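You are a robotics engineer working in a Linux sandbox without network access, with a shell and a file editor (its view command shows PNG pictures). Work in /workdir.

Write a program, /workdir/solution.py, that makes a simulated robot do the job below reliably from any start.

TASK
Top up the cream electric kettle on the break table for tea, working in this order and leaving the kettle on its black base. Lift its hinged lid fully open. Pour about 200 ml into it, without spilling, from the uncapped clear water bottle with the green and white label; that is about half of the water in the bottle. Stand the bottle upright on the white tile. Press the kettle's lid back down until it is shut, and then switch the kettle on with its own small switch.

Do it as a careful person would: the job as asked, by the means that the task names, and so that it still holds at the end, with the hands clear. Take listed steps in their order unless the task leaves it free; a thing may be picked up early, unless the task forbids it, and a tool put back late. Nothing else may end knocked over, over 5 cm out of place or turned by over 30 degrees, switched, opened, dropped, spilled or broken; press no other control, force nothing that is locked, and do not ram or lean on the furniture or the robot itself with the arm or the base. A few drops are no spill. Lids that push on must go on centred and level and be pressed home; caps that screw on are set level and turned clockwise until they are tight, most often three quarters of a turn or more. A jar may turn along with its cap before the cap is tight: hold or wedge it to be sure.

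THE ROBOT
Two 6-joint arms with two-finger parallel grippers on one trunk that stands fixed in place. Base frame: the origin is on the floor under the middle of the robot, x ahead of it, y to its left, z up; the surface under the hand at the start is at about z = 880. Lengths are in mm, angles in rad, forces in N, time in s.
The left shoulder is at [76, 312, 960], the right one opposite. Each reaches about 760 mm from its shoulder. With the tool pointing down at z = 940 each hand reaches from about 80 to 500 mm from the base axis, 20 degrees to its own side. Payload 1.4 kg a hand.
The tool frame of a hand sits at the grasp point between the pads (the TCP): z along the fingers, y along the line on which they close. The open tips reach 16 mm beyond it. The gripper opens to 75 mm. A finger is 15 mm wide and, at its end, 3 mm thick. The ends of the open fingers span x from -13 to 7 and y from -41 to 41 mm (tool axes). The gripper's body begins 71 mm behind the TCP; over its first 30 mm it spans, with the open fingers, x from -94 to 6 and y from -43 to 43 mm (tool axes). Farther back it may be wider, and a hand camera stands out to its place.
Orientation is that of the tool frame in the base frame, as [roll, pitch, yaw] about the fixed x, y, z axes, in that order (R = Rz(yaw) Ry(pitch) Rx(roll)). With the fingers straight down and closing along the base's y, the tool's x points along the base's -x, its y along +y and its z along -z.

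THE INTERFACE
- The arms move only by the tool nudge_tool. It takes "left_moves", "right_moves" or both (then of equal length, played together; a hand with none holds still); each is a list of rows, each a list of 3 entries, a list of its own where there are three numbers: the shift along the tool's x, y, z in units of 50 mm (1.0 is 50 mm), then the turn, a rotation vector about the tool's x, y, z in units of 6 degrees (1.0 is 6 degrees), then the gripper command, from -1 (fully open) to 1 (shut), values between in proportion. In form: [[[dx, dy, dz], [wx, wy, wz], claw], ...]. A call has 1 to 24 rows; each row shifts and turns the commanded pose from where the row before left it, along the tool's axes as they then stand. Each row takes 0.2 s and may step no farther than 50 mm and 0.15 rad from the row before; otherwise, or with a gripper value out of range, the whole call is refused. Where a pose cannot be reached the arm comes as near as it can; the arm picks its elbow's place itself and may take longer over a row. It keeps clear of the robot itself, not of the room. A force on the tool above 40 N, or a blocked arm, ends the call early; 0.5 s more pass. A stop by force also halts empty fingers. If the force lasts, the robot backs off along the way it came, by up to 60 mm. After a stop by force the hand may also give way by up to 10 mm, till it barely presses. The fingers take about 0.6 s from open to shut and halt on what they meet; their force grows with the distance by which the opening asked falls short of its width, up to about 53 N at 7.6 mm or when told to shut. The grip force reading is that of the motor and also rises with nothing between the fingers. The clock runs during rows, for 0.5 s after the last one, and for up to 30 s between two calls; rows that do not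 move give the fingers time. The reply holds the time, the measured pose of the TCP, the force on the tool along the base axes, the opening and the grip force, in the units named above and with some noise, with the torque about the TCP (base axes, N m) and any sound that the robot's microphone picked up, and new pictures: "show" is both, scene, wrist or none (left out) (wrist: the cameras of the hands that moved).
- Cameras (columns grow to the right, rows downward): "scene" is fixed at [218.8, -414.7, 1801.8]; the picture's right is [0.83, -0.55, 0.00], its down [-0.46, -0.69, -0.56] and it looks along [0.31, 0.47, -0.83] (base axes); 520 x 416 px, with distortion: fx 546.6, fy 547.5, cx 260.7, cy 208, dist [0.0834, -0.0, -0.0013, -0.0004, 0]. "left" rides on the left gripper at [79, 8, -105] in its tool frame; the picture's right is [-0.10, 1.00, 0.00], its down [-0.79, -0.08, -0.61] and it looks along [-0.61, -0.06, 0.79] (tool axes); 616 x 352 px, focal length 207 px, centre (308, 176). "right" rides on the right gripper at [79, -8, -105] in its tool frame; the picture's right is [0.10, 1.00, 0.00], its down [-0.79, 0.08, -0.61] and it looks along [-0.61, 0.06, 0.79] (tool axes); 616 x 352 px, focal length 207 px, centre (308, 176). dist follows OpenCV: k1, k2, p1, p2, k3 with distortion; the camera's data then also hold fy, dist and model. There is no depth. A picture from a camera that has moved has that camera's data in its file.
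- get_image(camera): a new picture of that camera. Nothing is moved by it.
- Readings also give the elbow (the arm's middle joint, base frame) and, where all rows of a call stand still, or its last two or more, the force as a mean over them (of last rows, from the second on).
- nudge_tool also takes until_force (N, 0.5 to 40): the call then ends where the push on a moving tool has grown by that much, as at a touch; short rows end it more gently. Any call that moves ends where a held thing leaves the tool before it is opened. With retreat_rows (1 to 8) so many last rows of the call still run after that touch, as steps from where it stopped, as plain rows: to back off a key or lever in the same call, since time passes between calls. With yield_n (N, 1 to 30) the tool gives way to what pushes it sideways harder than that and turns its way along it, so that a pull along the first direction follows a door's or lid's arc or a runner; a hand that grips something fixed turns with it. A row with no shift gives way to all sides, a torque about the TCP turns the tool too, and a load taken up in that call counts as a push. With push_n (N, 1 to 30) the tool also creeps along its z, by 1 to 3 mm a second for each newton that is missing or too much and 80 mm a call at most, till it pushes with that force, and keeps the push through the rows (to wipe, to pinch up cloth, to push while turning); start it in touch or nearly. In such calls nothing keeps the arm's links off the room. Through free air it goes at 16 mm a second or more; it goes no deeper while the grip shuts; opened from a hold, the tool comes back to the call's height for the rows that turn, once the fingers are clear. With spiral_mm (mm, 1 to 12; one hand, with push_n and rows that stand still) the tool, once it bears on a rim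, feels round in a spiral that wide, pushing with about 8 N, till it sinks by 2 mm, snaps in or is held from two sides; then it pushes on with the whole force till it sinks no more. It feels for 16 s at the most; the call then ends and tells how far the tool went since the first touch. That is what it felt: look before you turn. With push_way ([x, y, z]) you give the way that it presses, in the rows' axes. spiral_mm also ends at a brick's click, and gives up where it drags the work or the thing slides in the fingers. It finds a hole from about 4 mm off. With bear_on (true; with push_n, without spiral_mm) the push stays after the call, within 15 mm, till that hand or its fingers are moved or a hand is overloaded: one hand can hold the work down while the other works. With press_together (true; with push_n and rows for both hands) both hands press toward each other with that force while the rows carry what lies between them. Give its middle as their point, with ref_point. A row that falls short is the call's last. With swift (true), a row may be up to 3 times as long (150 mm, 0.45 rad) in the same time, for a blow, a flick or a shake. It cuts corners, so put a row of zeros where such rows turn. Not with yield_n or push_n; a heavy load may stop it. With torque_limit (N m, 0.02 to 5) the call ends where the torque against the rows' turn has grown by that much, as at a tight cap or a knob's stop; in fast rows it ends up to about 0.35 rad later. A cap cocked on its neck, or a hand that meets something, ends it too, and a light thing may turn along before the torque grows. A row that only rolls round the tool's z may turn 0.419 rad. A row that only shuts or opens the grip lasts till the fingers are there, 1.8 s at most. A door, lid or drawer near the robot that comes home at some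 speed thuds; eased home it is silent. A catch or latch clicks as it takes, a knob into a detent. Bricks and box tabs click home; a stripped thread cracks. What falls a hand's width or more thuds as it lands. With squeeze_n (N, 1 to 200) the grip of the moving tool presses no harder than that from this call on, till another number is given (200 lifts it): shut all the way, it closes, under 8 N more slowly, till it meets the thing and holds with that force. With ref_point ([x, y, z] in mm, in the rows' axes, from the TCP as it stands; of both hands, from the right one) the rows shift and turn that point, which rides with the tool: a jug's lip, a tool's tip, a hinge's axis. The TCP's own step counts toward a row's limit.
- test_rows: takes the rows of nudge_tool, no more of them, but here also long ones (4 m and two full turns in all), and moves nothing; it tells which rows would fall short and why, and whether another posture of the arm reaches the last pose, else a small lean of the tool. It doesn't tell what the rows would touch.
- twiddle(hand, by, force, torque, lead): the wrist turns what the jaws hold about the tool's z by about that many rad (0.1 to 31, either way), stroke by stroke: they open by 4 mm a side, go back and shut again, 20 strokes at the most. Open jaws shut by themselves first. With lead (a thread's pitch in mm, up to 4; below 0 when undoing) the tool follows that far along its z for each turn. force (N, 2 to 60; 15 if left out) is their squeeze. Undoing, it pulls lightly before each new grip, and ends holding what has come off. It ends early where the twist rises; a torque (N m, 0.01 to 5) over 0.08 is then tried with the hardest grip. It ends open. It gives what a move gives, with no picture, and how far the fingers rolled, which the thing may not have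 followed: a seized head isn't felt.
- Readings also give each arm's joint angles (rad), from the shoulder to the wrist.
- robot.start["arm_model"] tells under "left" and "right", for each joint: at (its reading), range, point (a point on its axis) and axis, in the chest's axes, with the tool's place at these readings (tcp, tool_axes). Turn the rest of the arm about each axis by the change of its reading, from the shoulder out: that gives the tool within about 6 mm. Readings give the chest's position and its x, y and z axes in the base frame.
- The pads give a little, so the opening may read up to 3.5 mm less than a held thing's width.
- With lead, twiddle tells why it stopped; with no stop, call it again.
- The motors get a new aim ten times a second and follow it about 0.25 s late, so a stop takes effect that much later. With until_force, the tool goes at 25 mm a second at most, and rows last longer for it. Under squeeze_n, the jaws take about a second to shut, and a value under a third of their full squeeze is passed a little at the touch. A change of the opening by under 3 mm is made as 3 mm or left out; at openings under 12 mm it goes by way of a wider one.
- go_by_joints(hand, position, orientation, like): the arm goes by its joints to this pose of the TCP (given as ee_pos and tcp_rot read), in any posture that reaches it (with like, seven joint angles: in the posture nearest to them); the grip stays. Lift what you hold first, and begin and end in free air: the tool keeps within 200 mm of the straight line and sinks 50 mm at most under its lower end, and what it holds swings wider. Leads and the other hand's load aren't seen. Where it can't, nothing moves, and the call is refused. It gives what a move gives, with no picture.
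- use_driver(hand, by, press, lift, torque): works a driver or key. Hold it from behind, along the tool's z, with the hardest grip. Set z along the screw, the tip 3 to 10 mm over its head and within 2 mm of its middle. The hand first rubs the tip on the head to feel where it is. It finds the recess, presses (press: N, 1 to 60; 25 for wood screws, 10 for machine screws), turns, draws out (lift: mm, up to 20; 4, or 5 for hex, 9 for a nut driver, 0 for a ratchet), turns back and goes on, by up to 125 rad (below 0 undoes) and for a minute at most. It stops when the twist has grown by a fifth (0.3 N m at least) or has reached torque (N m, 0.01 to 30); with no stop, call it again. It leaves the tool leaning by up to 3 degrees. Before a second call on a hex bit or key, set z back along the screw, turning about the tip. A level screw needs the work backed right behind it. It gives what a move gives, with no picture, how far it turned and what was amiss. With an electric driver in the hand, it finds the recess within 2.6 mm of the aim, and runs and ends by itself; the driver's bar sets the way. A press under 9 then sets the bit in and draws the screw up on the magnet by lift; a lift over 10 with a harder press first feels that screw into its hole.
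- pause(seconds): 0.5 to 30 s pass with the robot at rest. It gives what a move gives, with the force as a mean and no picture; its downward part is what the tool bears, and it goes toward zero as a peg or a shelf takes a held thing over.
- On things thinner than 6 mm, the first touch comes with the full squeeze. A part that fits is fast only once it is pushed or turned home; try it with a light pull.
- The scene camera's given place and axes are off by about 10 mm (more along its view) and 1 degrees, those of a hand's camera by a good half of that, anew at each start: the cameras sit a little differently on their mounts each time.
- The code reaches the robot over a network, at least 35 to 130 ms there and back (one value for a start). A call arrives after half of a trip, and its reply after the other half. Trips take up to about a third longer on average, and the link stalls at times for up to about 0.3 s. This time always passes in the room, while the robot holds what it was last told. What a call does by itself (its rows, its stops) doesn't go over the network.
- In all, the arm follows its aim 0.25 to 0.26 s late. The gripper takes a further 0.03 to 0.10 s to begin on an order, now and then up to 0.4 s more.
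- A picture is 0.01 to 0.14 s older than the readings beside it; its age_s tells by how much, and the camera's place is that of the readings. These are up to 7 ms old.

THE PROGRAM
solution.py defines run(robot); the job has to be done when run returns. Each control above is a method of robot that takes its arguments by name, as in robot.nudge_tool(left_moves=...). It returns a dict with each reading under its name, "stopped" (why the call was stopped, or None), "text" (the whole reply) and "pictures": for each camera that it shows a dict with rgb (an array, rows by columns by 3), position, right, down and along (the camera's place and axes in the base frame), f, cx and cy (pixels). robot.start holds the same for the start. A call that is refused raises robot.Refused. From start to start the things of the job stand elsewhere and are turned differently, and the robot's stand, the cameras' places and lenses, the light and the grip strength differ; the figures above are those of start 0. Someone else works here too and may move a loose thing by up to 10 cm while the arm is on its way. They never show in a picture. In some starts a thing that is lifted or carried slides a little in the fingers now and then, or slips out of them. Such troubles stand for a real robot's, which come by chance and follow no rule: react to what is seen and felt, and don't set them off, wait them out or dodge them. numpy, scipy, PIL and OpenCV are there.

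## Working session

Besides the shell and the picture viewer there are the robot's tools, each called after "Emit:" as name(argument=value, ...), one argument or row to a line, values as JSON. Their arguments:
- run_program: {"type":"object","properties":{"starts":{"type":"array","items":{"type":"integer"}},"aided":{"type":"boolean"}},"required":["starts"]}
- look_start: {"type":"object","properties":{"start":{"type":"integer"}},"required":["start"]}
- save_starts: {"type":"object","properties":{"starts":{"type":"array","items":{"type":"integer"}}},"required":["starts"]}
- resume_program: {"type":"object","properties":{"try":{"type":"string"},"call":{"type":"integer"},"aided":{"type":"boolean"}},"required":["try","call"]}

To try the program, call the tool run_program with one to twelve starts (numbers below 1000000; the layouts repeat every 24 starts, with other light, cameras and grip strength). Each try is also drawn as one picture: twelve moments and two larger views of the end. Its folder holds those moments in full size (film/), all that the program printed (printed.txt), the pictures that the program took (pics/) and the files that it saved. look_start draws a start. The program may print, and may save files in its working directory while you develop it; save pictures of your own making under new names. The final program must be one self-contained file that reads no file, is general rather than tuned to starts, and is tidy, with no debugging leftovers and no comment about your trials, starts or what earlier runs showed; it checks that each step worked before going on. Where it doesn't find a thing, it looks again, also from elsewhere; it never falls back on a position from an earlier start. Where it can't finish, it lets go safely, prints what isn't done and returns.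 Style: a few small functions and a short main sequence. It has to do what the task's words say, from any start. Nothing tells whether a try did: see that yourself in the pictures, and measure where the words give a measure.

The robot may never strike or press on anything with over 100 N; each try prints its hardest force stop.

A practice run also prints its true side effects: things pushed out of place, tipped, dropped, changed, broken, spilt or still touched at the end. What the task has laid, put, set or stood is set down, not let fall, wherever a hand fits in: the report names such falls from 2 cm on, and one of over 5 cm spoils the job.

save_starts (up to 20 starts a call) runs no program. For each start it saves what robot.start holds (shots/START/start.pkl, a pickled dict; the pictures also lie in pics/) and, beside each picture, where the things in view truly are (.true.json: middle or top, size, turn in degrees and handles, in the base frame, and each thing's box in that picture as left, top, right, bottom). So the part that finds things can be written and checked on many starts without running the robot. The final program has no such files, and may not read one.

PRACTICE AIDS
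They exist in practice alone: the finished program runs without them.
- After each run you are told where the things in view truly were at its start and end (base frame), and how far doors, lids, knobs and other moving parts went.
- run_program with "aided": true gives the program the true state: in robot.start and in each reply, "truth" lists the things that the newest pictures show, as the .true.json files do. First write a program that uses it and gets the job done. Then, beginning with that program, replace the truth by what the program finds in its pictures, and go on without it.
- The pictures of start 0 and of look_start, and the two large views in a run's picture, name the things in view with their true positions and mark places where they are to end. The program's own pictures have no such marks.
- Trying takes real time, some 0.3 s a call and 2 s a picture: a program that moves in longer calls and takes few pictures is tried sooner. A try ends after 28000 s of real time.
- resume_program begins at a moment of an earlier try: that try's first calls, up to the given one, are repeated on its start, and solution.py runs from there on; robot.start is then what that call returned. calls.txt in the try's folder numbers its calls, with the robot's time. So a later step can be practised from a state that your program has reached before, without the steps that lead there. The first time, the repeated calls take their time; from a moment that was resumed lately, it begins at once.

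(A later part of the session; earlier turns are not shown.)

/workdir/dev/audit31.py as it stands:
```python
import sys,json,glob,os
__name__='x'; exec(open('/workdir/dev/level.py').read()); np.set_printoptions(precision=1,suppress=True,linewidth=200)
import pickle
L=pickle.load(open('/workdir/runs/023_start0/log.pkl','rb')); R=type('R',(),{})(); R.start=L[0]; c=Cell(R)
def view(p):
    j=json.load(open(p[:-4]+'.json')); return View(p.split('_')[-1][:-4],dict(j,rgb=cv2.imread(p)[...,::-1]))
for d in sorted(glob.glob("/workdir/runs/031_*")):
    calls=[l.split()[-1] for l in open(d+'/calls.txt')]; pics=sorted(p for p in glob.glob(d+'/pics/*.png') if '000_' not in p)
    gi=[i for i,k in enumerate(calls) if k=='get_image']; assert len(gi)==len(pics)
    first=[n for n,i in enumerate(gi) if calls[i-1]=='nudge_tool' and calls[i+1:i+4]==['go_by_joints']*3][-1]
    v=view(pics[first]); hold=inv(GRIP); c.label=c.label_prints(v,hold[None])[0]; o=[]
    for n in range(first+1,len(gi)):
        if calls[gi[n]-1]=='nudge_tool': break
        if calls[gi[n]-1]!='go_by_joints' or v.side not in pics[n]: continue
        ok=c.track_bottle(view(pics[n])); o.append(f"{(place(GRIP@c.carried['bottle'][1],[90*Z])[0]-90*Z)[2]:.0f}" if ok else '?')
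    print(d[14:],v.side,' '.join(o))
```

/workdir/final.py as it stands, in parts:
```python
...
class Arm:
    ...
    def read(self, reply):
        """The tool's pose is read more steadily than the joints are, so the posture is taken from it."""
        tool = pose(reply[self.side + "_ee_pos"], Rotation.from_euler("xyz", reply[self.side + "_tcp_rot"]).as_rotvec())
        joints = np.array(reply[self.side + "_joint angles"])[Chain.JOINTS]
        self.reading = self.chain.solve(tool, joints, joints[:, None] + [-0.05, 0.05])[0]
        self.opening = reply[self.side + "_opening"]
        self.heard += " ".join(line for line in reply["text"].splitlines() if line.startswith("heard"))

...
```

View /workdir/dev/slip34.png

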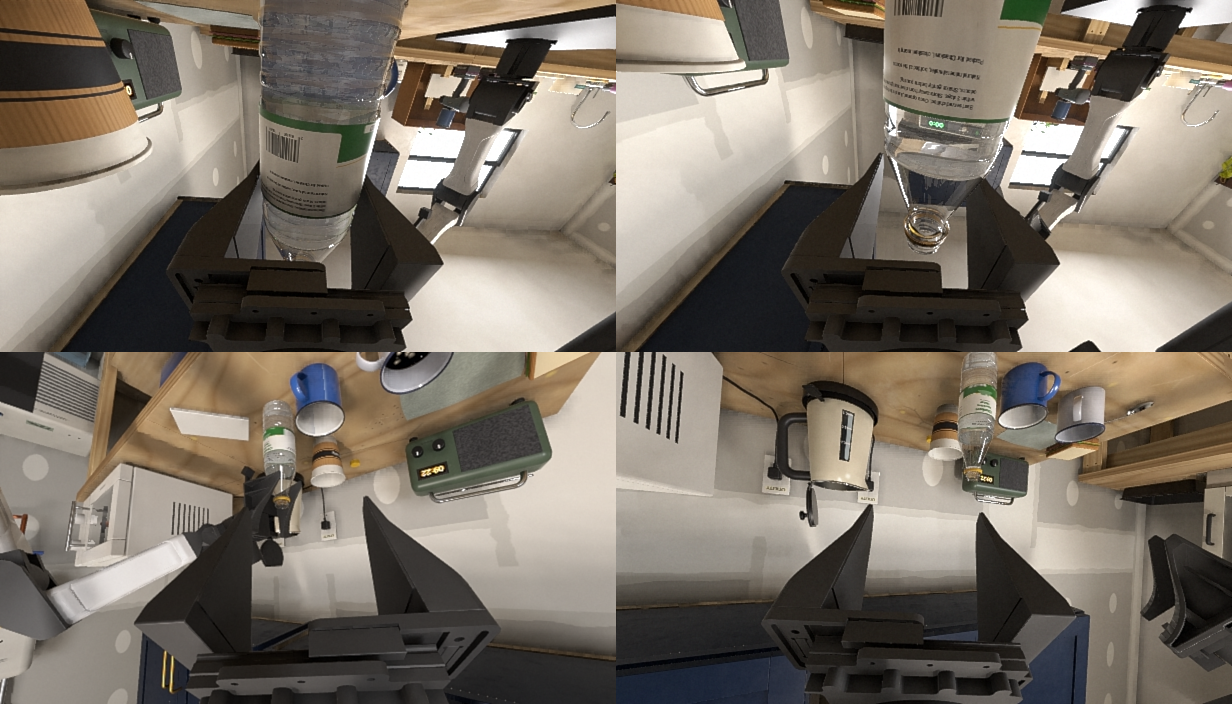

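Emit:
run_program(
  starts=[149880,919828,806003,244717,152966,432520,547098,961579,3524,244917,825142,137111],
)

```text
start 149880: the program ran to its end; ended at 385 s after 311 calls; force stops 0; side effects: none; picture: runs/035_start149880/film.png
truly, at the start (base frame, mm): kettle lid middle [721.0, -105.0, 1095.0], turned to -0.0 degrees (shut 0.0, open 82.0); water bottle middle [568.0, -82.0, 986.0], turned -78.0 degrees; kettle middle [720.0, -133.0, 994.0], turned -90.0 degrees; white wall tile middle [433.0, -68.0, 884.0], turned -130.0 degrees; kettle switch middle [623.0, -158.0, 918.0], turned to 0.0 degrees (shut 0.0, open 14.0); teaspoon middle [450.0, 520.0, 887.0], turned -170.0 degrees; enamel mug middle [440.0, 370.0, 920.0], turned -120.0 degrees; microwave door middle [328.0, -494.0, 1021.0], turned to 0.0 degrees (shut 0.0, open 100.0); enamel mug middle [440.0, 230.0, 920.0], turned -180.0 degrees; kettle base middle [720.0, -102.0, 891.0], turned -90.0 degrees; dish towel middle [613.0, 447.0, 881.0], its own corners [[543.0, 551.0, 881.0], [537.0, 354.0, 881.0], [675.0, 346.0, 881.0], [682.0, 543.0, 881.0]], 100% lying open; ham sandwich middle [600.0, 580.0, 898.0]; microwave cord middle [785.0, -330.0, 909.0]; paper cup middle [620.0, 150.0, 936.0], turned -180.0 degrees
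truly, at the end (base frame, mm): kettle lid middle [721.0, -104.0, 1095.0], turned to -0.0 degrees (shut 0.0, open 82.0); water bottle middle [423.0, -75.0, 994.0], turned -71.0 degrees; kettle middle [719.0, -131.0, 994.0], turned -93.0 degrees; white wall tile middle [433.0, -68.0, 884.0], turned -130.0 degrees; kettle switch middle [623.0, -150.0, 909.0], turned to 14.0 degrees (shut 0.0, open 14.0); enamel mug middle [440.0, 230.0, 920.0], turned -180.0 degrees; microwave door middle [328.0, -494.0, 1021.0], turned to 0.0 degrees (shut 0.0, open 100.0); enamel mug middle [440.0, 370.0, 920.0], turned -120.0 degrees; paper cup middle [620.0, 150.0, 936.0], turned -180.0 degrees
truly, parts that move: kettle lid turns from 0 (shut) to 82 (open) degrees: -0 at the start, -0 to 82 on the way, -0 at the end; kettle switch turns from 0 (shut) to 14 (open) degrees: 0 at the start, 0 to 14 on the way, 14 at the end; microwave door turns from 0 (shut) to 100 (open) degrees: 0 at the start, 0 to 0 on the way, 0 at the end; radio tuning knob turns from 0 (shut) to 270 (open) degrees: 0 at the start, 0 to 0 on the way, 0 at the end; radio volume knob turns from 0 (shut) to 270 (open) degrees: 0 at the start, 0 to 0 on the way, 0 at the end; microwave turntable turns from 0 (shut) to 90 (open) degrees: 0 at the start, 0 to 0 on the way, 0 at the end
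Done: about 203 ml poured, the lid is shut and the kettle is on.

start 919828: the program ran to its end; ended at 389 s after 306 calls; force stops 0; side effects: none; picture: runs/035_start919828/film.png
truly, at the start (base frame, mm): kettle lid middle [721.0, -205.0, 1095.0], turned to -0.0 degrees (shut 0.0, open 82.0); water bottle middle [540.0, -171.0, 986.0], turned -142.0 degrees; kettle middle [720.0, -233.0, 994.0], turned -90.0 degrees; white wall tile middle [361.0, -157.0, 884.0], turned 116.0 degrees; kettle switch middle [623.0, -258.0, 918.0], turned to 0.0 degrees (shut 0.0, open 14.0); enamel mug middle [440.0, 270.0, 920.0], turned -120.0 degrees; teaspoon middle [450.0, 420.0, 887.0], turned -170.0 degrees; enamel mug middle [440.0, 130.0, 920.0], turned -180.0 degrees; kettle base middle [720.0, -202.0, 891.0], turned -90.0 degrees; microwave door middle [328.0, -594.0, 1021.0], turned to 0.0 degrees (shut 0.0, open 100.0); microwave cord middle [785.0, -430.0, 909.0]; dish towel middle [613.0, 347.0, 881.0], its own corners [[543.0, 451.0, 881.0], [537.0, 254.0, 881.0], [675.0, 246.0, 881.0], [682.0, 443.0, 881.0]], 100% lying open; ham sandwich middle [600.0, 480.0, 898.0]; paper cup middle [620.0, 50.0, 936.0], turned -180.0 degrees; microwave plug middle [878.0, -380.0, 1050.0], turned -90.0 degrees; kettle cord middle [849.0, -144.0, 919.0]
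truly, at the end (base frame, mm): kettle lid middle [722.0, -207.0, 1095.0], turned to -0.0 degrees (shut 0.0, open 82.0); water bottle middle [364.0, -158.0, 994.0], turned -130.0 degrees; kettle middle [722.0, -235.0, 994.0], turned -89.0 degrees; white wall tile middle [361.0, -157.0, 884.0], turned 116.0 degrees; kettle switch middle [627.0, -261.0, 909.0], turned to 14.0 degrees (shut 0.0, open 14.0); enamel mug middle [440.0, 130.0, 920.0], turned -180.0 degrees; enamel mug middle [440.0, 270.0, 920.0], turned -120.0 degrees; teaspoon middle [450.0, 420.0, 887.0], turned -170.0 degrees
truly, parts that move: kettle lid turns from 0 (shut) to 82 (open) degrees: -0 at the start, -0 to 82 on the way, -0 at the end; kettle switch turns from 0 (shut) to 14 (open) degrees: 0 at the start, 0 to 14 on the way, 14 at the end; microwave door turns from 0 (shut) to 100 (open) degrees: 0 at the start, 0 to 0 on the way, 0 at the end; radio tuning knob turns from 0 (shut) to 270 (open) degrees: 0 at the start, 0 to 0 on the way, 0 at the end; radio volume knob turns from 0 (shut) to 270 (open) degrees: 0 at the start, 0 to 0 on the way, 0 at the end
Done: about 202 ml poured, the lid is shut and the kettle is on.

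start 806003: the program ran to its end; ended at 382 s after 308 calls; force stops 0; side effects: none; picture: runs/035_start806003/film.png
truly, at the start (base frame, mm): kettle lid middle [721.0, -155.0, 1095.0], turned to -0.0 degrees (shut 0.0, open 82.0); water bottle middle [524.0, -68.0, 986.0], turned -76.0 degrees; kettle middle [720.0, -183.0, 994.0], turned -90.0 degrees; white wall tile middle [366.0, -132.0, 884.0], turned 63.0 degrees; kettle switch middle [623.0, -208.0, 918.0], turned to 0.0 degrees (shut 0.0, open 14.0); teaspoon middle [450.0, 470.0, 887.0], turned -170.0 degrees; enamel mug middle [440.0, 320.0, 920.0], turned -120.0 degrees; microwave turntable middle [494.0, -553.0, 928.0], turned to 0.0 degrees (shut 0.0, open 90.0); microwave door middle [328.0, -544.0, 1021.0], turned to 0.0 degrees (shut 0.0, open 100.0); kettle base middle [720.0, -152.0, 891.0], turned -90.0 degrees; microwave cord middle [785.0, -380.0, 909.0]; enamel mug middle [440.0, 180.0, 920.0], turned -180.0 degrees; microwave plug middle [878.0, -330.0, 1050.0], turned -90.0 degrees; ham sandwich middle [600.0, 530.0, 898.0]; dish towel middle [613.0, 397.0, 881.0], its own corners [[543.0, 501.0, 881.0], [537.0, 304.0, 881.0], [675.0, 296.0, 881.0], [682.0, 493.0, 881.0]], 100% lying open; kettle cord middle [849.0, -94.0, 919.0]
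truly, at the end (base frame, mm): kettle lid middle [720.0, -155.0, 1095.0], turned to -0.0 degrees (shut 0.0, open 82.0); water bottle middle [363.0, -135.0, 994.0], turned -70.0 degrees; kettle middle [720.0, -183.0, 994.0], turned -90.0 degrees; white wall tile middle [366.0, -132.0, 884.0], turned 63.0 degrees; kettle switch middle [624.0, -207.0, 908.0], turned to 14.0 degrees (shut 0.0, open 14.0); enamel mug middle [440.0, 180.0, 920.0], turned -180.0 degrees; enamel mug middle [440.0, 320.0, 920.0], turned -120.0 degrees; microwave door middle [328.0, -544.0, 1021.0], turned to 0.0 degrees (shut 0.0, open 100.0); paper cup middle [620.0, 100.0, 936.0], turned -180.0 degrees; teaspoon middle [450.0, 470.0, 887.0], turned -170.0 degrees
truly, parts that move: kettle lid turns from 0 (shut) to 82 (open) degrees: -0 at the start, -0 to 82 on the way, -0 at the end; kettle switch turns from 0 (shut) to 14 (open) degrees: 0 at the start, 0 to 14 on the way, 14 at the end; microwave turntable turns from 0 (shut) to 90 (open) degrees: 0 at the start, 0 to 0 on the way, 0 at the end; microwave door turns from 0 (shut) to 100 (open) degrees: 0 at the start, 0 to 0 on the way, 0 at the end; radio tuning knob turns from 0 (shut) to 270 (open) degrees: 0 at the start, 0 to 0 on the way, 0 at the end; radio volume knob turns from 0 (shut) to 270 (open) degrees: 0 at the start, 0 to 0 on the way, 0 at the end
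Done: about 196 ml poured, the lid is shut and the kettle is on.

start 244717: the program ran to its end; ended at 447 s after 352 calls; force stops 0; side effects: none; picture: runs/035_start244717/film.png
truly, at the start (base frame, mm): kettle lid middle [721.0, -255.0, 1095.0], turned to -0.0 degrees (shut 0.0, open 82.0); water bottle middle [589.0, -99.0, 986.0], turned 88.0 degrees; kettle middle [720.0, -283.0, 994.0], turned -90.0 degrees; white wall tile middle [408.0, -86.0, 884.0], turned -43.0 degrees; kettle switch middle [623.0, -308.0, 918.0], turned to 0.0 degrees (shut 0.0, open 14.0); enamel mug middle [440.0, 220.0, 920.0], turned -120.0 degrees; teaspoon middle [450.0, 370.0, 887.0], turned -170.0 degrees; kettle base middle [720.0, -252.0, 891.0], turned -90.0 degrees; enamel mug middle [440.0, 80.0, 920.0], turned -180.0 degrees; paper cup middle [620.0, 0.0, 936.0], turned -180.0 degrees; dish towel middle [613.0, 297.0, 881.0], its own corners [[543.0, 401.0, 881.0], [537.0, 204.0, 881.0], [675.0, 196.0, 881.0], [682.0, 393.0, 881.0]], 100% lying open; ham sandwich middle [600.0, 430.0, 898.0]; microwave cord middle [785.0, -480.0, 909.0]; microwave door middle [328.0, -644.0, 1021.0], turned to 0.0 degrees (shut 0.0, open 100.0); kettle cord middle [849.0, -194.0, 919.0]; microwave plug middle [878.0, -430.0, 1050.0], turned -90.0 degrees
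truly, at the end (base frame, mm): kettle lid middle [721.0, -256.0, 1095.0], turned to -0.0 degrees (shut 0.0, open 82.0); water bottle middle [407.0, -86.0, 994.0], turned 39.0 degrees; kettle middle [721.0, -284.0, 994.0], turned -90.0 degrees; white wall tile middle [408.0, -86.0, 884.0], turned -43.0 degrees; kettle switch middle [625.0, -307.0, 909.0], turned to 14.0 degrees (shut 0.0, open 14.0); enamel mug middle [440.0, 220.0, 920.0], turned -120.0 degrees; enamel mug middle [440.0, 80.0, 920.0], turned -180.0 degrees; teaspoon middle [450.0, 370.0, 887.0], turned -170.0 degrees
truly, parts that move: kettle lid turns from 0 (shut) to 82 (open) degrees: -0 at the start, -0 to 82 on the way, -0 at the end; kettle switch turns from 0 (shut) to 14 (open) degrees: 0 at the start, 0 to 14 on the way, 14 at the end; microwave door turns from 0 (shut) to 100 (open) degrees: 0 at the start, 0 to 0 on the way, 0 at the end; radio tuning knob turns from 0 (shut) to 270 (open) degrees: 0 at the start, 0 to 0 on the way, 0 at the end; radio volume knob turns from 0 (shut) to 270 (open) degrees: 0 at the start, 0 to 0 on the way, 0 at the end
Beginning the step anew, as the right arm stopped early: stopped (right hand): the held thing left the tool; the commanded pose is now the measured one.
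Done: about 199 ml poured, the lid is shut and the kettle is on.

start 152966: the program ran to its end; ended at 407 s after 306 calls; force stops 0; side effects: none; picture: runs/035_start152966/film.png
truly, at the start (base frame, mm): kettle lid middle [721.0, -105.0, 1095.0], turned to -0.0 degrees (shut 0.0, open 82.0); water bottle middle [533.0, -66.0, 986.0], turned 72.0 degrees; kettle middle [720.0, -133.0, 994.0], turned -90.0 degrees; white wall tile middle [506.0, 46.0, 884.0], turned -3.0 degrees; kettle switch middle [623.0, -158.0, 918.0], turned to 0.0 degrees (shut 0.0, open 14.0); teaspoon middle [450.0, 520.0, 887.0], turned -170.0 degrees; enamel mug middle [440.0, 370.0, 920.0], turned -120.0 degrees; microwave door middle [328.0, -494.0, 1021.0], turned to 0.0 degrees (shut 0.0, open 100.0); enamel mug middle [440.0, 230.0, 920.0], turned -180.0 degrees; kettle base middle [720.0, -102.0, 891.0], turned -90.0 degrees; dish towel middle [613.0, 447.0, 881.0], its own corners [[543.0, 551.0, 881.0], [537.0, 354.0, 881.0], [675.0, 346.0, 881.0], [682.0, 543.0, 881.0]], 100% lying open; ham sandwich middle [600.0, 580.0, 898.0]; microwave cord middle [785.0, -330.0, 909.0]
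truly, at the end (base frame, mm): kettle lid middle [722.0, -105.0, 1095.0], turned to -0.0 degrees (shut 0.0, open 82.0); water bottle middle [505.0, 42.0, 994.0], turned 84.0 degrees; kettle middle [721.0, -133.0, 994.0], turned -91.0 degrees; white wall tile middle [506.0, 46.0, 884.0], turned -3.0 degrees; kettle switch middle [625.0, -155.0, 909.0], turned to 14.0 degrees (shut 0.0, open 14.0); enamel mug middle [440.0, 230.0, 920.0], turned -180.0 degrees; microwave door middle [328.0, -494.0, 1021.0], turned to 0.0 degrees (shut 0.0, open 100.0); enamel mug middle [440.0, 370.0, 920.0], turned -120.0 degrees; paper cup middle [620.0, 150.0, 936.0], turned -180.0 degrees
truly, parts that move: kettle lid turns from 0 (shut) to 82 (open) degrees: -0 at the start, -0 to 82 on the way, -0 at the end; kettle switch turns from 0 (shut) to 14 (open) degrees: 0 at the start, 0 to 14 on the way, 14 at the end; microwave door turns from 0 (shut) to 100 (open) degrees: 0 at the start, 0 to 0 on the way, 0 at the end; radio tuning knob turns from 0 (shut) to 270 (open) degrees: 0 at the start, 0 to 0 on the way, 0 at the end; radio volume knob turns from 0 (shut) to 270 (open) degrees: 0 at the start, 0 to 0 on the way, 0 at the end
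Done: about 205 ml poured, the lid is shut and the kettle is on.

start 432520: the program ran to its end; ended at 408 s after 314 calls; force stops 0; side effects: none; picture: runs/035_start432520/film.png
truly, at the start (base frame, mm): kettle lid middle [721.0, -155.0, 1095.0], turned to -0.0 degrees (shut 0.0, open 82.0); water bottle middle [503.0, 46.0, 986.0], turned 169.0 degrees; kettle middle [720.0, -183.0, 994.0], turned -90.0 degrees; white wall tile middle [489.0, -140.0, 884.0], turned 133.0 degrees; kettle switch middle [623.0, -208.0, 918.0], turned to 0.0 degrees (shut 0.0, open 14.0); teaspoon middle [450.0, 470.0, 887.0], turned -170.0 degrees; enamel mug middle [440.0, 320.0, 920.0], turned -120.0 degrees; microwave door middle [328.0, -544.0, 1021.0], turned to 0.0 degrees (shut 0.0, open 100.0); kettle base middle [720.0, -152.0, 891.0], turned -90.0 degrees; microwave cord middle [785.0, -380.0, 909.0]; microwave plug middle [878.0, -330.0, 1050.0], turned -90.0 degrees; enamel mug middle [440.0, 180.0, 920.0], turned -180.0 degrees; ham sandwich middle [600.0, 530.0, 898.0]; dish towel middle [613.0, 397.0, 881.0], its own corners [[543.0, 501.0, 881.0], [537.0, 304.0, 881.0], [675.0, 296.0, 881.0], [682.0, 493.0, 881.0]], 100% lying open; kettle cord middle [849.0, -94.0, 919.0]; paper cup middle [620.0, 100.0, 936.0], turned -180.0 degrees
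truly, at the end (base frame, mm): kettle lid middle [722.0, -157.0, 1095.0], turned to -0.0 degrees (shut 0.0, open 82.0); water bottle middle [482.0, -144.0, 994.0], turned 152.0 degrees; kettle middle [721.0, -185.0, 994.0], turned -91.0 degrees; white wall tile middle [489.0, -140.0, 884.0], turned 133.0 degrees; kettle switch middle [625.0, -206.0, 909.0], turned to 14.0 degrees (shut 0.0, open 14.0); enamel mug middle [440.0, 180.0, 920.0], turned -180.0 degrees; enamel mug middle [440.0, 320.0, 920.0], turned -120.0 degrees; microwave door middle [328.0, -544.0, 1021.0], turned to 0.0 degrees (shut 0.0, open 100.0); paper cup middle [620.0, 100.0, 936.0], turned -180.0 degrees
truly, parts that move: kettle lid turns from 0 (shut) to 82 (open) degrees: -0 at the start, -0 to 82 on the way, -0 at the end; kettle switch turns from 0 (shut) to 14 (open) degrees: 0 at the start, 0 to 14 on the way, 14 at the end; microwave door turns from 0 (shut) to 100 (open) degrees: 0 at the start, 0 to 0 on the way, 0 at the end; radio tuning knob turns from 0 (shut) to 270 (open) degrees: 0 at the start, 0 to 0 on the way, 0 at the end; radio volume knob turns from 0 (shut) to 270 (open) degrees: 0 at the start, 0 to 0 on the way, 0 at the end
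Done: about 206 ml poured, the lid is shut and the kettle is on.

start 547098: the program ran to its end; ended at 376 s after 312 calls; force stops 0; side effects: none; picture: runs/035_start547098/film.png
truly, at the start (base frame, mm): kettle lid middle [721.0, -105.0, 1095.0], turned to -0.0 degrees (shut 0.0, open 82.0); water bottle middle [556.0, 12.0, 986.0], turned -130.0 degrees; kettle middle [720.0, -133.0, 994.0], turned -90.0 degrees; white wall tile middle [425.0, 22.0, 884.0], turned -67.0 degrees; kettle switch middle [623.0, -158.0, 918.0], turned to 0.0 degrees (shut 0.0, open 14.0); teaspoon middle [450.0, 520.0, 887.0], turned -170.0 degrees; enamel mug middle [440.0, 370.0, 920.0], turned -120.0 degrees; microwave door middle [328.0, -494.0, 1021.0], turned to 0.0 degrees (shut 0.0, open 100.0); enamel mug middle [440.0, 230.0, 920.0], turned -180.0 degrees; kettle base middle [720.0, -102.0, 891.0], turned -90.0 degrees; ham sandwich middle [600.0, 580.0, 898.0]; dish towel middle [613.0, 447.0, 881.0], its own corners [[543.0, 551.0, 881.0], [537.0, 354.0, 881.0], [675.0, 346.0, 881.0], [682.0, 543.0, 881.0]], 100% lying open; microwave cord middle [785.0, -330.0, 909.0]
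truly, at the end (base frame, mm): kettle lid middle [720.0, -106.0, 1095.0], turned to -0.0 degrees (shut 0.0, open 82.0); water bottle middle [420.0, 20.0, 994.0], turned -118.0 degrees; kettle middle [720.0, -134.0, 994.0], turned -90.0 degrees; white wall tile middle [425.0, 22.0, 884.0], turned -67.0 degrees; kettle switch middle [624.0, -157.0, 908.0], turned to 14.0 degrees (shut 0.0, open 14.0); enamel mug middle [440.0, 230.0, 920.0], turned -180.0 degrees; microwave door middle [328.0, -494.0, 1021.0], turned to 0.0 degrees (shut 0.0, open 100.0); enamel mug middle [440.0, 370.0, 920.0], turned -120.0 degrees; paper cup middle [620.0, 150.0, 936.0], turned -180.0 degrees
truly, parts that move: kettle lid turns from 0 (shut) to 82 (open) degrees: -0 at the start, -0 to 82 on the way, -0 at the end; kettle switch turns from 0 (shut) to 14 (open) degrees: 0 at the start, 0 to 14 on the way, 14 at the end; microwave door turns from 0 (shut) to 100 (open) degrees: 0 at the start, 0 to 0 on the way, 0 at the end; radio tuning knob turns from 0 (shut) to 270 (open) degrees: 0 at the start, 0 to 0 on the way, 0 at the end; radio volume knob turns from 0 (shut) to 270 (open) degrees: 0 at the start, 0 to 0 on the way, 0 at the end; microwave turntable turns from 0 (shut) to 90 (open) degrees: 0 at the start, 0 to 0 on the way, 0 at the end
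Done: about 200 ml poured, the lid is shut and the kettle is on.

start 961579: the program ran to its end; ended at 378 s after 304 calls; force stops 0; side effects: none; picture: runs/035_start961579/film.png
truly, at the start (base frame, mm): kettle lid middle [721.0, -155.0, 1095.0], turned to -0.0 degrees (shut 0.0, open 82.0); water bottle middle [518.0, -45.0, 986.0], turned 115.0 degrees; kettle middle [720.0, -183.0, 994.0], turned -90.0 degrees; white wall tile middle [443.0, -153.0, 884.0], turned -180.0 degrees; kettle switch middle [623.0, -208.0, 918.0], turned to 0.0 degrees (shut 0.0, open 14.0); teaspoon middle [450.0, 470.0, 887.0], turned -170.0 degrees; enamel mug middle [440.0, 320.0, 920.0], turned -120.0 degrees; microwave door middle [328.0, -544.0, 1021.0], turned to 0.0 degrees (shut 0.0, open 100.0); kettle base middle [720.0, -152.0, 891.0], turned -90.0 degrees; microwave cord middle [785.0, -380.0, 909.0]; enamel mug middle [440.0, 180.0, 920.0], turned -180.0 degrees; microwave plug middle [878.0, -330.0, 1050.0], turned -90.0 degrees; ham sandwich middle [600.0, 530.0, 898.0]; dish towel middle [613.0, 397.0, 881.0], its own corners [[543.0, 501.0, 881.0], [537.0, 304.0, 881.0], [675.0, 296.0, 881.0], [682.0, 493.0, 881.0]], 100% lying open; kettle cord middle [849.0, -94.0, 919.0]; paper cup middle [620.0, 100.0, 936.0], turned -180.0 degrees
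truly, at the end (base frame, mm): kettle lid middle [722.0, -155.0, 1095.0], turned to -0.0 degrees (shut 0.0, open 82.0); water bottle middle [446.0, -160.0, 994.0], turned 103.0 degrees; kettle middle [721.0, -183.0, 994.0], turned -90.0 degrees; white wall tile middle [443.0, -153.0, 884.0], turned -180.0 degrees; kettle switch middle [626.0, -206.0, 909.0], turned to 14.0 degrees (shut 0.0, open 14.0); enamel mug middle [440.0, 180.0, 920.0], turned -180.0 degrees; enamel mug middle [440.0, 320.0, 920.0], turned -120.0 degrees; microwave door middle [328.0, -544.0, 1021.0], turned to 0.0 degrees (shut 0.0, open 100.0); paper cup middle [620.0, 100.0, 936.0], turned -180.0 degrees
truly, parts that move: kettle lid turns from 0 (shut) to 82 (open) degrees: -0 at the start, -0 to 82 on the way, -0 at the end; kettle switch turns from 0 (shut) to 14 (open) degrees: 0 at the start, 0 to 14 on the way, 14 at the end; microwave door turns from 0 (shut) to 100 (open) degrees: 0 at the start, 0 to 0 on the way, 0 at the end; radio tuning knob turns from 0 (shut) to 270 (open) degrees: 0 at the start, 0 to 0 on the way, 0 at the end; radio volume knob turns from 0 (shut) to 270 (open) degrees: 0 at the start, 0 to 0 on the way, 0 at the end
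Done: about 197 ml poured, the lid is shut and the kettle is on.

start 3524: the program ran to its end; ended at 398 s after 314 calls; force stops 0; side effects: none; picture: runs/035_start3524/film.png
truly, at the start (base frame, mm): kettle lid middle [721.0, -205.0, 1095.0], turned to -0.0 degrees (shut 0.0, open 82.0); water bottle middle [598.0, -44.0, 986.0], turned -174.0 degrees; kettle middle [720.0, -233.0, 994.0], turned -90.0 degrees; white wall tile middle [420.0, -237.0, 884.0], turned 105.0 degrees; kettle switch middle [623.0, -258.0, 918.0], turned to 0.0 degrees (shut 0.0, open 14.0); enamel mug middle [440.0, 270.0, 920.0], turned -120.0 degrees; teaspoon middle [450.0, 420.0, 887.0], turned -170.0 degrees; enamel mug middle [440.0, 130.0, 920.0], turned -180.0 degrees; kettle base middle [720.0, -202.0, 891.0], turned -90.0 degrees; microwave door middle [328.0, -594.0, 1021.0], turned to 0.0 degrees (shut 0.0, open 100.0); microwave cord middle [785.0, -430.0, 909.0]; dish towel middle [613.0, 347.0, 881.0], its own corners [[543.0, 451.0, 881.0], [537.0, 254.0, 881.0], [675.0, 246.0, 881.0], [682.0, 443.0, 881.0]], 100% lying open; paper cup middle [620.0, 50.0, 936.0], turned -180.0 degrees; microwave plug middle [878.0, -380.0, 1050.0], turned -90.0 degrees; kettle cord middle [849.0, -144.0, 919.0]; kettle plug middle [878.0, -110.0, 1050.0], turned -90.0 degrees
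truly, at the end (base frame, mm): kettle lid middle [721.0, -206.0, 1095.0], turned to -0.0 degrees (shut 0.0, open 82.0); water bottle middle [421.0, -246.0, 994.0], turned 126.0 degrees; kettle middle [720.0, -234.0, 994.0], turned -91.0 degrees; white wall tile middle [420.0, -237.0, 884.0], turned 105.0 degrees; kettle switch middle [624.0, -256.0, 909.0], turned to 14.0 degrees (shut 0.0, open 14.0); enamel mug middle [440.0, 130.0, 920.0], turned -180.0 degrees; enamel mug middle [440.0, 270.0, 920.0], turned -120.0 degrees; teaspoon middle [450.0, 420.0, 887.0], turned -170.0 degrees
truly, parts that move: kettle lid turns from 0 (shut) to 82 (open) degrees: -0 at the start, -0 to 82 on the way, -0 at the end; kettle switch turns from 0 (shut) to 14 (open) degrees: 0 at the start, 0 to 14 on the way, 14 at the end; microwave door turns from 0 (shut) to 100 (open) degrees: 0 at the start, 0 to 0 on the way, 0 at the end; radio tuning knob turns from 0 (shut) to 270 (open) degrees: 0 at the start, 0 to 0 on the way, 0 at the end; radio volume knob turns from 0 (shut) to 270 (open) degrees: 0 at the start, 0 to 0 on the way, 0 at the end
Done: about 196 ml poured, the lid is shut and the kettle is on.

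start 244917: the program ran to its end; ended at 383 s after 311 calls; force stops 0; side effects: none; picture: runs/035_start244917/film.png
truly, at the start (base frame, mm): kettle lid middle [721.0, -155.0, 1095.0], turned to -0.0 degrees (shut 0.0, open 82.0); water bottle middle [537.0, -92.0, 986.0], turned -97.0 degrees; kettle middle [720.0, -183.0, 994.0], turned -90.0 degrees; white wall tile middle [452.0, 26.0, 884.0], turned -29.0 degrees; kettle switch middle [623.0, -208.0, 918.0], turned to 0.0 degrees (shut 0.0, open 14.0); teaspoon middle [450.0, 470.0, 887.0], turned -170.0 degrees; enamel mug middle [440.0, 320.0, 920.0], turned -120.0 degrees; microwave door middle [328.0, -544.0, 1021.0], turned to 0.0 degrees (shut 0.0, open 100.0); kettle base middle [720.0, -152.0, 891.0], turned -90.0 degrees; microwave cord middle [785.0, -380.0, 909.0]; enamel mug middle [440.0, 180.0, 920.0], turned -180.0 degrees; microwave plug middle [878.0, -330.0, 1050.0], turned -90.0 degrees; ham sandwich middle [600.0, 530.0, 898.0]; dish towel middle [613.0, 397.0, 881.0], its own corners [[543.0, 501.0, 881.0], [537.0, 304.0, 881.0], [675.0, 296.0, 881.0], [682.0, 493.0, 881.0]], 100% lying open; kettle cord middle [849.0, -94.0, 919.0]; paper cup middle [620.0, 100.0, 936.0], turned -180.0 degrees
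truly, at the end (base frame, mm): kettle lid middle [722.0, -155.0, 1095.0], turned to -0.0 degrees (shut 0.0, open 82.0); water bottle middle [451.0, 24.0, 994.0], turned -86.0 degrees; kettle middle [721.0, -183.0, 994.0], turned -91.0 degrees; white wall tile middle [452.0, 26.0, 884.0], turned -29.0 degrees; kettle switch middle [625.0, -205.0, 909.0], turned to 14.0 degrees (shut 0.0, open 14.0); enamel mug middle [440.0, 180.0, 920.0], turned -180.0 degrees; enamel mug middle [440.0, 320.0, 920.0], turned -120.0 degrees; microwave door middle [328.0, -544.0, 1021.0], turned to 0.0 degrees (shut 0.0, open 100.0); paper cup middle [620.0, 100.0, 936.0], turned -180.0 degrees
truly, parts that move: kettle lid turns from 0 (shut) to 82 (open) degrees: -0 at the start, -0 to 82 on the way, -0 at the end; kettle switch turns from 0 (shut) to 14 (open) degrees: 0 at the start, 0 to 14 on the way, 14 at the end; microwave door turns from 0 (shut) to 100 (open) degrees: 0 at the start, 0 to 0 on the way, 0 at the end; radio tuning knob turns from 0 (shut) to 270 (open) degrees: 0 at the start, 0 to 0 on the way, 0 at the end; radio volume knob turns from 0 (shut) to 270 (open) degrees: 0 at the start, 0 to 0 on the way, 0 at the end
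Done: about 204 ml poured, the lid is shut and the kettle is on.

start 825142: the program ran to its end; ended at 532 s after 423 calls; force stops 0; side effects: none; picture: runs/035_start825142/film.png
truly, at the start (base frame, mm): kettle lid middle [721.0, -205.0, 1095.0], turned to -0.0 degrees (shut 0.0, open 82.0); water bottle middle [511.0, -52.0, 986.0], turned -16.0 degrees; kettle middle [720.0, -233.0, 994.0], turned -90.0 degrees; white wall tile middle [462.0, -220.0, 884.0], turned -46.0 degrees; kettle switch middle [623.0, -258.0, 918.0], turned to 0.0 degrees (shut 0.0, open 14.0); teaspoon middle [450.0, 420.0, 887.0], turned -170.0 degrees; kettle base middle [720.0, -202.0, 891.0], turned -90.0 degrees; enamel mug middle [440.0, 270.0, 920.0], turned -120.0 degrees; microwave door middle [328.0, -594.0, 1021.0], turned to 0.0 degrees (shut 0.0, open 100.0); microwave cord middle [785.0, -430.0, 909.0]; paper cup middle [620.0, 50.0, 936.0], turned -180.0 degrees; microwave plug middle [878.0, -380.0, 1050.0], turned -90.0 degrees; ham sandwich middle [600.0, 480.0, 898.0]; kettle cord middle [849.0, -144.0, 919.0]; enamel mug middle [440.0, 130.0, 920.0], turned -180.0 degrees; dish towel middle [613.0, 347.0, 881.0], its own corners [[543.0, 451.0, 881.0], [537.0, 254.0, 881.0], [675.0, 246.0, 881.0], [682.0, 443.0, 881.0]], 100% lying open
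truly, at the end (base frame, mm): kettle lid middle [721.0, -206.0, 1095.0], turned to -0.0 degrees (shut 0.0, open 82.0); water bottle middle [463.0, -227.0, 994.0], turned -32.0 degrees; kettle middle [721.0, -234.0, 994.0], turned -90.0 degrees; white wall tile middle [462.0, -220.0, 884.0], turned -46.0 degrees; kettle switch middle [625.0, -257.0, 909.0], turned to 14.0 degrees (shut 0.0, open 14.0); enamel mug middle [440.0, 130.0, 920.0], turned -180.0 degrees; enamel mug middle [440.0, 270.0, 920.0], turned -120.0 degrees; teaspoon middle [450.0, 420.0, 887.0], turned -170.0 degrees
truly, parts that move: kettle lid turns from 0 (shut) to 82 (open) degrees: -0 at the start, -0 to 82 on the way, -0 at the end; kettle switch turns from 0 (shut) to 14 (open) degrees: 0 at the start, 0 to 14 on the way, 14 at the end; microwave door turns from 0 (shut) to 100 (open) degrees: 0 at the start, 0 to 0 on the way, 0 at the end; radio tuning knob turns from 0 (shut) to 270 (open) degrees: 0 at the start, 0 to 0 on the way, 0 at the end; radio volume knob turns from 0 (shut) to 270 (open) degrees: 0 at the start, 0 to 0 on the way, 0 at the end
Beginning the step anew, as the right arm stopped early: stopped (right hand): the held thing left the tool; the commanded pose is now the measured one.
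Done: about 208 ml poured, the lid is shut and the kettle is on.

start 137111: the program ran to its end; ended at 409 s after 312 calls; force stops 0; side effects: none; picture: runs/035_start137111/film.png
truly, at the start (base frame, mm): kettle lid middle [721.0, -155.0, 1095.0], turned to -0.0 degrees (shut 0.0, open 82.0); water bottle middle [465.0, -76.0, 986.0], turned -160.0 degrees; kettle middle [720.0, -183.0, 994.0], turned -90.0 degrees; white wall tile middle [419.0, -200.0, 884.0], turned -160.0 degrees; kettle switch middle [623.0, -208.0, 918.0], turned to 0.0 degrees (shut 0.0, open 14.0); enamel mug middle [440.0, 320.0, 920.0], turned -120.0 degrees; enamel mug middle [440.0, 180.0, 920.0], turned -180.0 degrees; teaspoon middle [450.0, 470.0, 887.0], turned -170.0 degrees; microwave door middle [328.0, -544.0, 1021.0], turned to 0.0 degrees (shut 0.0, open 100.0); kettle base middle [720.0, -152.0, 891.0], turned -90.0 degrees; microwave cord middle [785.0, -380.0, 909.0]; dish towel middle [613.0, 397.0, 881.0], its own corners [[543.0, 501.0, 881.0], [537.0, 304.0, 881.0], [675.0, 296.0, 881.0], [682.0, 493.0, 881.0]], 100% lying open; microwave plug middle [878.0, -330.0, 1050.0], turned -90.0 degrees; paper cup middle [620.0, 100.0, 936.0], turned -180.0 degrees; ham sandwich middle [600.0, 530.0, 898.0]; kettle cord middle [849.0, -94.0, 919.0]
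truly, at the end (base frame, mm): kettle lid middle [723.0, -159.0, 1095.0], turned to -0.0 degrees (shut 0.0, open 82.0); water bottle middle [421.0, -199.0, 994.0], turned -178.0 degrees; kettle middle [721.0, -187.0, 994.0], turned -94.0 degrees; white wall tile middle [419.0, -200.0, 884.0], turned -160.0 degrees; kettle switch middle [624.0, -203.0, 909.0], turned to 14.0 degrees (shut 0.0, open 14.0); enamel mug middle [440.0, 180.0, 920.0], turned -180.0 degrees; enamel mug middle [440.0, 320.0, 920.0], turned -120.0 degrees; microwave door middle [328.0, -544.0, 1021.0], turned to 0.0 degrees (shut 0.0, open 100.0); paper cup middle [620.0, 100.0, 936.0], turned -180.0 degrees
truly, parts that move: kettle lid turns from 0 (shut) to 82 (open) degrees: -0 at the start, -0 to 82 on the way, -0 at the end; kettle switch turns from 0 (shut) to 14 (open) degrees: 0 at the start, 0 to 14 on the way, 14 at the end; microwave door turns from 0 (shut) to 100 (open) degrees: 0 at the start, 0 to 0 on the way, 0 at the end; radio tuning knob turns from 0 (shut) to 270 (open) degrees: 0 at the start, 0 to 0 on the way, 0 at the end; radio volume knob turns from 0 (shut) to 270 (open) degrees: 0 at the start, 0 to 0 on the way, 0 at the end
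Done: about 195 ml poured, the lid is shut and the kettle is on.
```

```bash
cd /workdir && for d in runs/035_start244717 runs/035_start825142; do echo == $d; awk '{k=substr($NF,1,2); if(k=="nu")k="n"; else if(k=="go")k="J"; else if(k=="ge")k="I"; else if(k=="pa")k="P"; printf "%s",k} END{print ""}' $d/calls.txt; done; sed 's#031_#035_#' dev/audit31.py > dev/audit35.py && python3 dev/audit35.py; cat dev/levels.py; cat dev/levels2.py
```

```text
== runs/035_start244717
nnnJnJIInJnJIInJnJIInJnJIInJnJIInJInnnnnnnnnnnnnnnJIIIInIInnJIInnIInnIJJJJJJIIJJPJnnJnJJnJnJnJIInJnJIIIIIInJIInnIInnIJJJJJJIIJJJJJJJJJJJJJJJJJJJJJJJJJJJIIJJJJJJIIJJJJJJJJJJJJJJJJJJJJJJPJJJJJJJJJJJJIIJJJJJJJJJJJJJJJJJJJJJJJIIJJJJJJIIJJJJJJJJJJJJJJJJJJJJJPJJJJJJJJJJJJIIJJJJJJJJJJJJJJJJJJJJJJJIIJJJJJJJIIJJJJnJnnIInJIInnJInnnnnnnnnnnnnnJIInJInnnnnnnnnInJ
== runs/035_start825142
nnnJnJIInJnJIInJnJIInJnJIInJnJIInJInnnnnnnnnnnnnnnnnnnJIIIInIInJIInnIInnnIJJJJJJPJnnJnJJnJnJnJIInJnJIIIIIInJIInnnIInnnIJJJJJJIIJJJJJJJJJJJJJJJJJJJJJJJJJJJIIJJJJJJIIJJJJJJJJJJJJJJJJJJJJJPJJJJJJJJJJJJIIJJJJJJJJJJJJJJJJJJJJJJJIIJJJJJJIIJJJJJJJJJJJJJJJJJJJJJJPJJJJJJJJJJJJIIJJJJJJJJJJJJJJJJJJJJJJJIIJJJJJJIIJJJJJJJJJJJJJJJJJJJJJPJJJJJJJJJJJJIIJJJJJJJJJJJJJJJJJJJJJJJIIJJJJJJJIIJJJJJnJnnIInJIInnJInnnnnnnnnnnnnnJIInJInnnnnnnnInJ
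035_start137111 right 0 2 -1 2 2 0 2 2 2
035_start149880 right 0 0 0 0 0 0 0 0 -1
035_start152966 right 0 0 0 0 0 0 -0 -0 -3
035_start244717 right 0 0 0 1 1 1 1 1 -1
035_start244917 right 0 0 0 0 0 0 0 0 0
035_start3524 right 0 0 0 0 0 0 0 0 0
035_start432520 right 0 0 0 0 0 0 4 4 4
035_start547098 right 0 0 0 0 0 0 0 0 0
035_start806003 right 0 0 0 0 0 0 0 0 0
035_start825142 right 0 -1 1 1 1 1 1 1 1 1 1 -1
035_start919828 right 0 0 0 0 0 0 0 0 0
035_start961579 right 0 0 0 0 0 0 0 0 0
import sys,json,glob,os
__name__='x'; exec(open('/workdir/dev/level.py').read())
S={112:((503,46),(491,-142)),113:((559,-134),(446,-30)),114:((556,12),(425,23)),115:((518,-45),(439,-164)),116:((598,-44),(420,-243)),117:((537,-92),(454,29)),118:((511,-52),(458,-222)),119:((465,-76),(422,-203)),120:((568,-82),(424,-73)),121:((456,-51),(464,-266)),122:((623,-99),(459,-113)),123:((646,-54),(487,-121))}
def tile(path,base,zs,r,name):
    v,rgb,fr=fitcam(path,base); m=place(fr,[(np.mean(zs)+5)*Z])[0]; c=v.pixels(m); K=300/(85*v.focal/m[2]); o=c-150/K
    im=cv2.warpAffine(rgb[...,::-1],np.array([[K,0,-K*o[0]],[0,K,-K*o[1]]],float),(300,300),flags=cv2.INTER_CUBIC); im=np.ascontiguousarray(im[::-1,::-1])
    e=inv(fr)[:3,3]; a0=np.arctan2(-e[1],-e[0])
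    for z in zs:
        a=a0+np.linspace(-.7,.7,9); p=299-(v.pixels(place(fr,np.c_[r*np.cos(a),r*np.sin(a),a*0+z]))-o)*K
        for q in p: cv2.circle(im,tuple(int(x) for x in q),1,(0,0,255),-1)
        q=p[p[:,0].argmax()]; cv2.putText(im,str(z),(int(q[0])+3,int(q[1])+5),0,.45,(255,0,0),1)
    cv2.putText(im,name,(3,15),0,.5,(0,0,0),2); return im
T=[]
for s,(b0,b1) in S.items():
    d=f'/workdir/runs/025_start{s}'; pics=sorted(p[:-4] for p in glob.glob(d+'/pics/*.png') if '000_' not in p)
    def best(ps,b):
        sc=[]
        for p in ps:
            j=json.load(open(p+'.json')); w=np.r_[b,980]-j['position']; z=w@j['along']; u=207*(w@j['right'])/z; vv=207*(w@j['down'])/z
            sc.append((z>0 and abs(u)<250 and -165<vv<-20)*(-w[2]>120)/norm(w))
        return ps[int(np.argmax(sc))]
    T+=[tile(best(pics[:17],b0),(*b0,880),[120,130,140,150],29,f'{s} before'),tile(best(pics[-12:],b1),(*b1,888),[55,65,75,85,111],30.5,f'{s} after')]
cv2.imwrite('/workdir/v/lv2.png',np.vstack([np.hstack(T[k:k+6]) for k in range(0,24,6)]))
import sys,json,glob,os
src=open('/workdir/dev/levels.py').read(); exec(src[:src.index('T=[]')])
d='/workdir/runs/027_start123456'; pics=sorted(p[:-4] for p in glob.glob(d+'/pics/*.png') if '000_' not in p)
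calls=[l.split()[-1] for l in open(d+'/calls.txt')]; gi=[i+1 for i,k in enumerate(calls) if k=='get_image']
def best(lo,hi,b):
    ps=[p for p,i in zip(pics,gi) if lo<i<hi]; sc=[]
    for p in ps:
        j=json.load(open(p+'.json')); w=np.r_[b,980]-j['position']; z=w@j['along']; u=207*(w@j['right'])/z; vv=207*(w@j['down'])/z
        sc.append((z>0 and abs(u)<250 and -165<vv<-20)*(-w[2]>120)*-w[2]/norm(w)**2)
    return [ps[k] for k in np.argsort(sc)[::-1][:2]]
T=[]
for lo,hi,b,z,zs in ((0,70,(568,-82),880,[120,130,140,150]),(340,370,(568,-82),880,[65,75,85,95,111]),(605,635,(568,-82),880,[65,75,85,95,111]),(885,937,(439,-72),888,[65,75,85,95,111])):
    T.append(np.vstack([tile(p,(*b,z),zs,30.5,p.split('/')[-1]) for p in best(lo,hi,b)]))
cv2.imwrite('/workdir/v/lv2.png',cv2.resize(np.hstack(T),None,fx=1.3,fy=1.3))
```

View /workdir/runs/035_start825142/film.png

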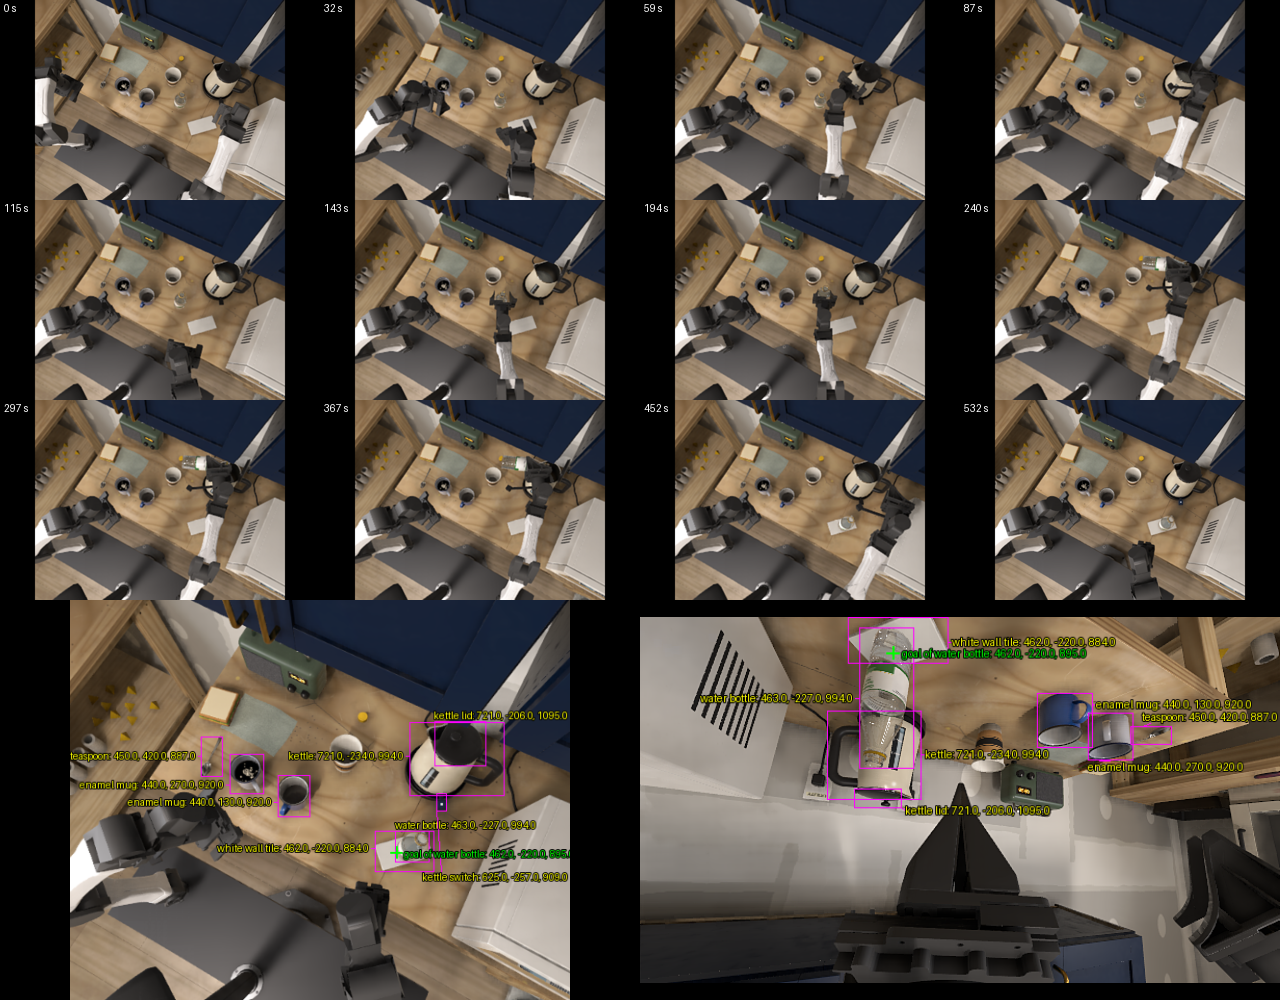

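```bash
cd /workdir && python3 - <<'EOF'
s=open('dev/levels.py').read()
i=s.index('S={'); j=s.index('\n',i)
S={149880:((568,-82),(423,-75)),919828:((540,-171),(364,-158)),806003:((524,-68),(363,-135)),244717:((589,-99),(407,-86)),152966:((533,-66),(505,42)),432520:((503,46),(482,-144)),547098:((556,12),(420,20)),961579:((518,-45),(446,-160)),3524:((598,-44),(421,-246)),244917:((537,-92),(451,24)),825142:((511,-52),(463,-227)),137111:((465,-76),(421,-199))}
open('dev/levels35.py','w').write((s[:i]+'S='+repr(S)+s[j:]).replace('025_start','035_start').replace('lv2.png','lv35.png'))
EOF
python3 dev/levels35.py; cmp final.py solution.py && md5sum solution.py runs/035_start3524/solution.py runs/034_start44720/solution.py
```

```text
1a06fb11a4528352b6bdf2600e68e3aa  solution.py
1a06fb11a4528352b6bdf2600e68e3aa  runs/035_start3524/solution.py
1a06fb11a4528352b6bdf2600e68e3aa  runs/034_start44720/solution.py
```

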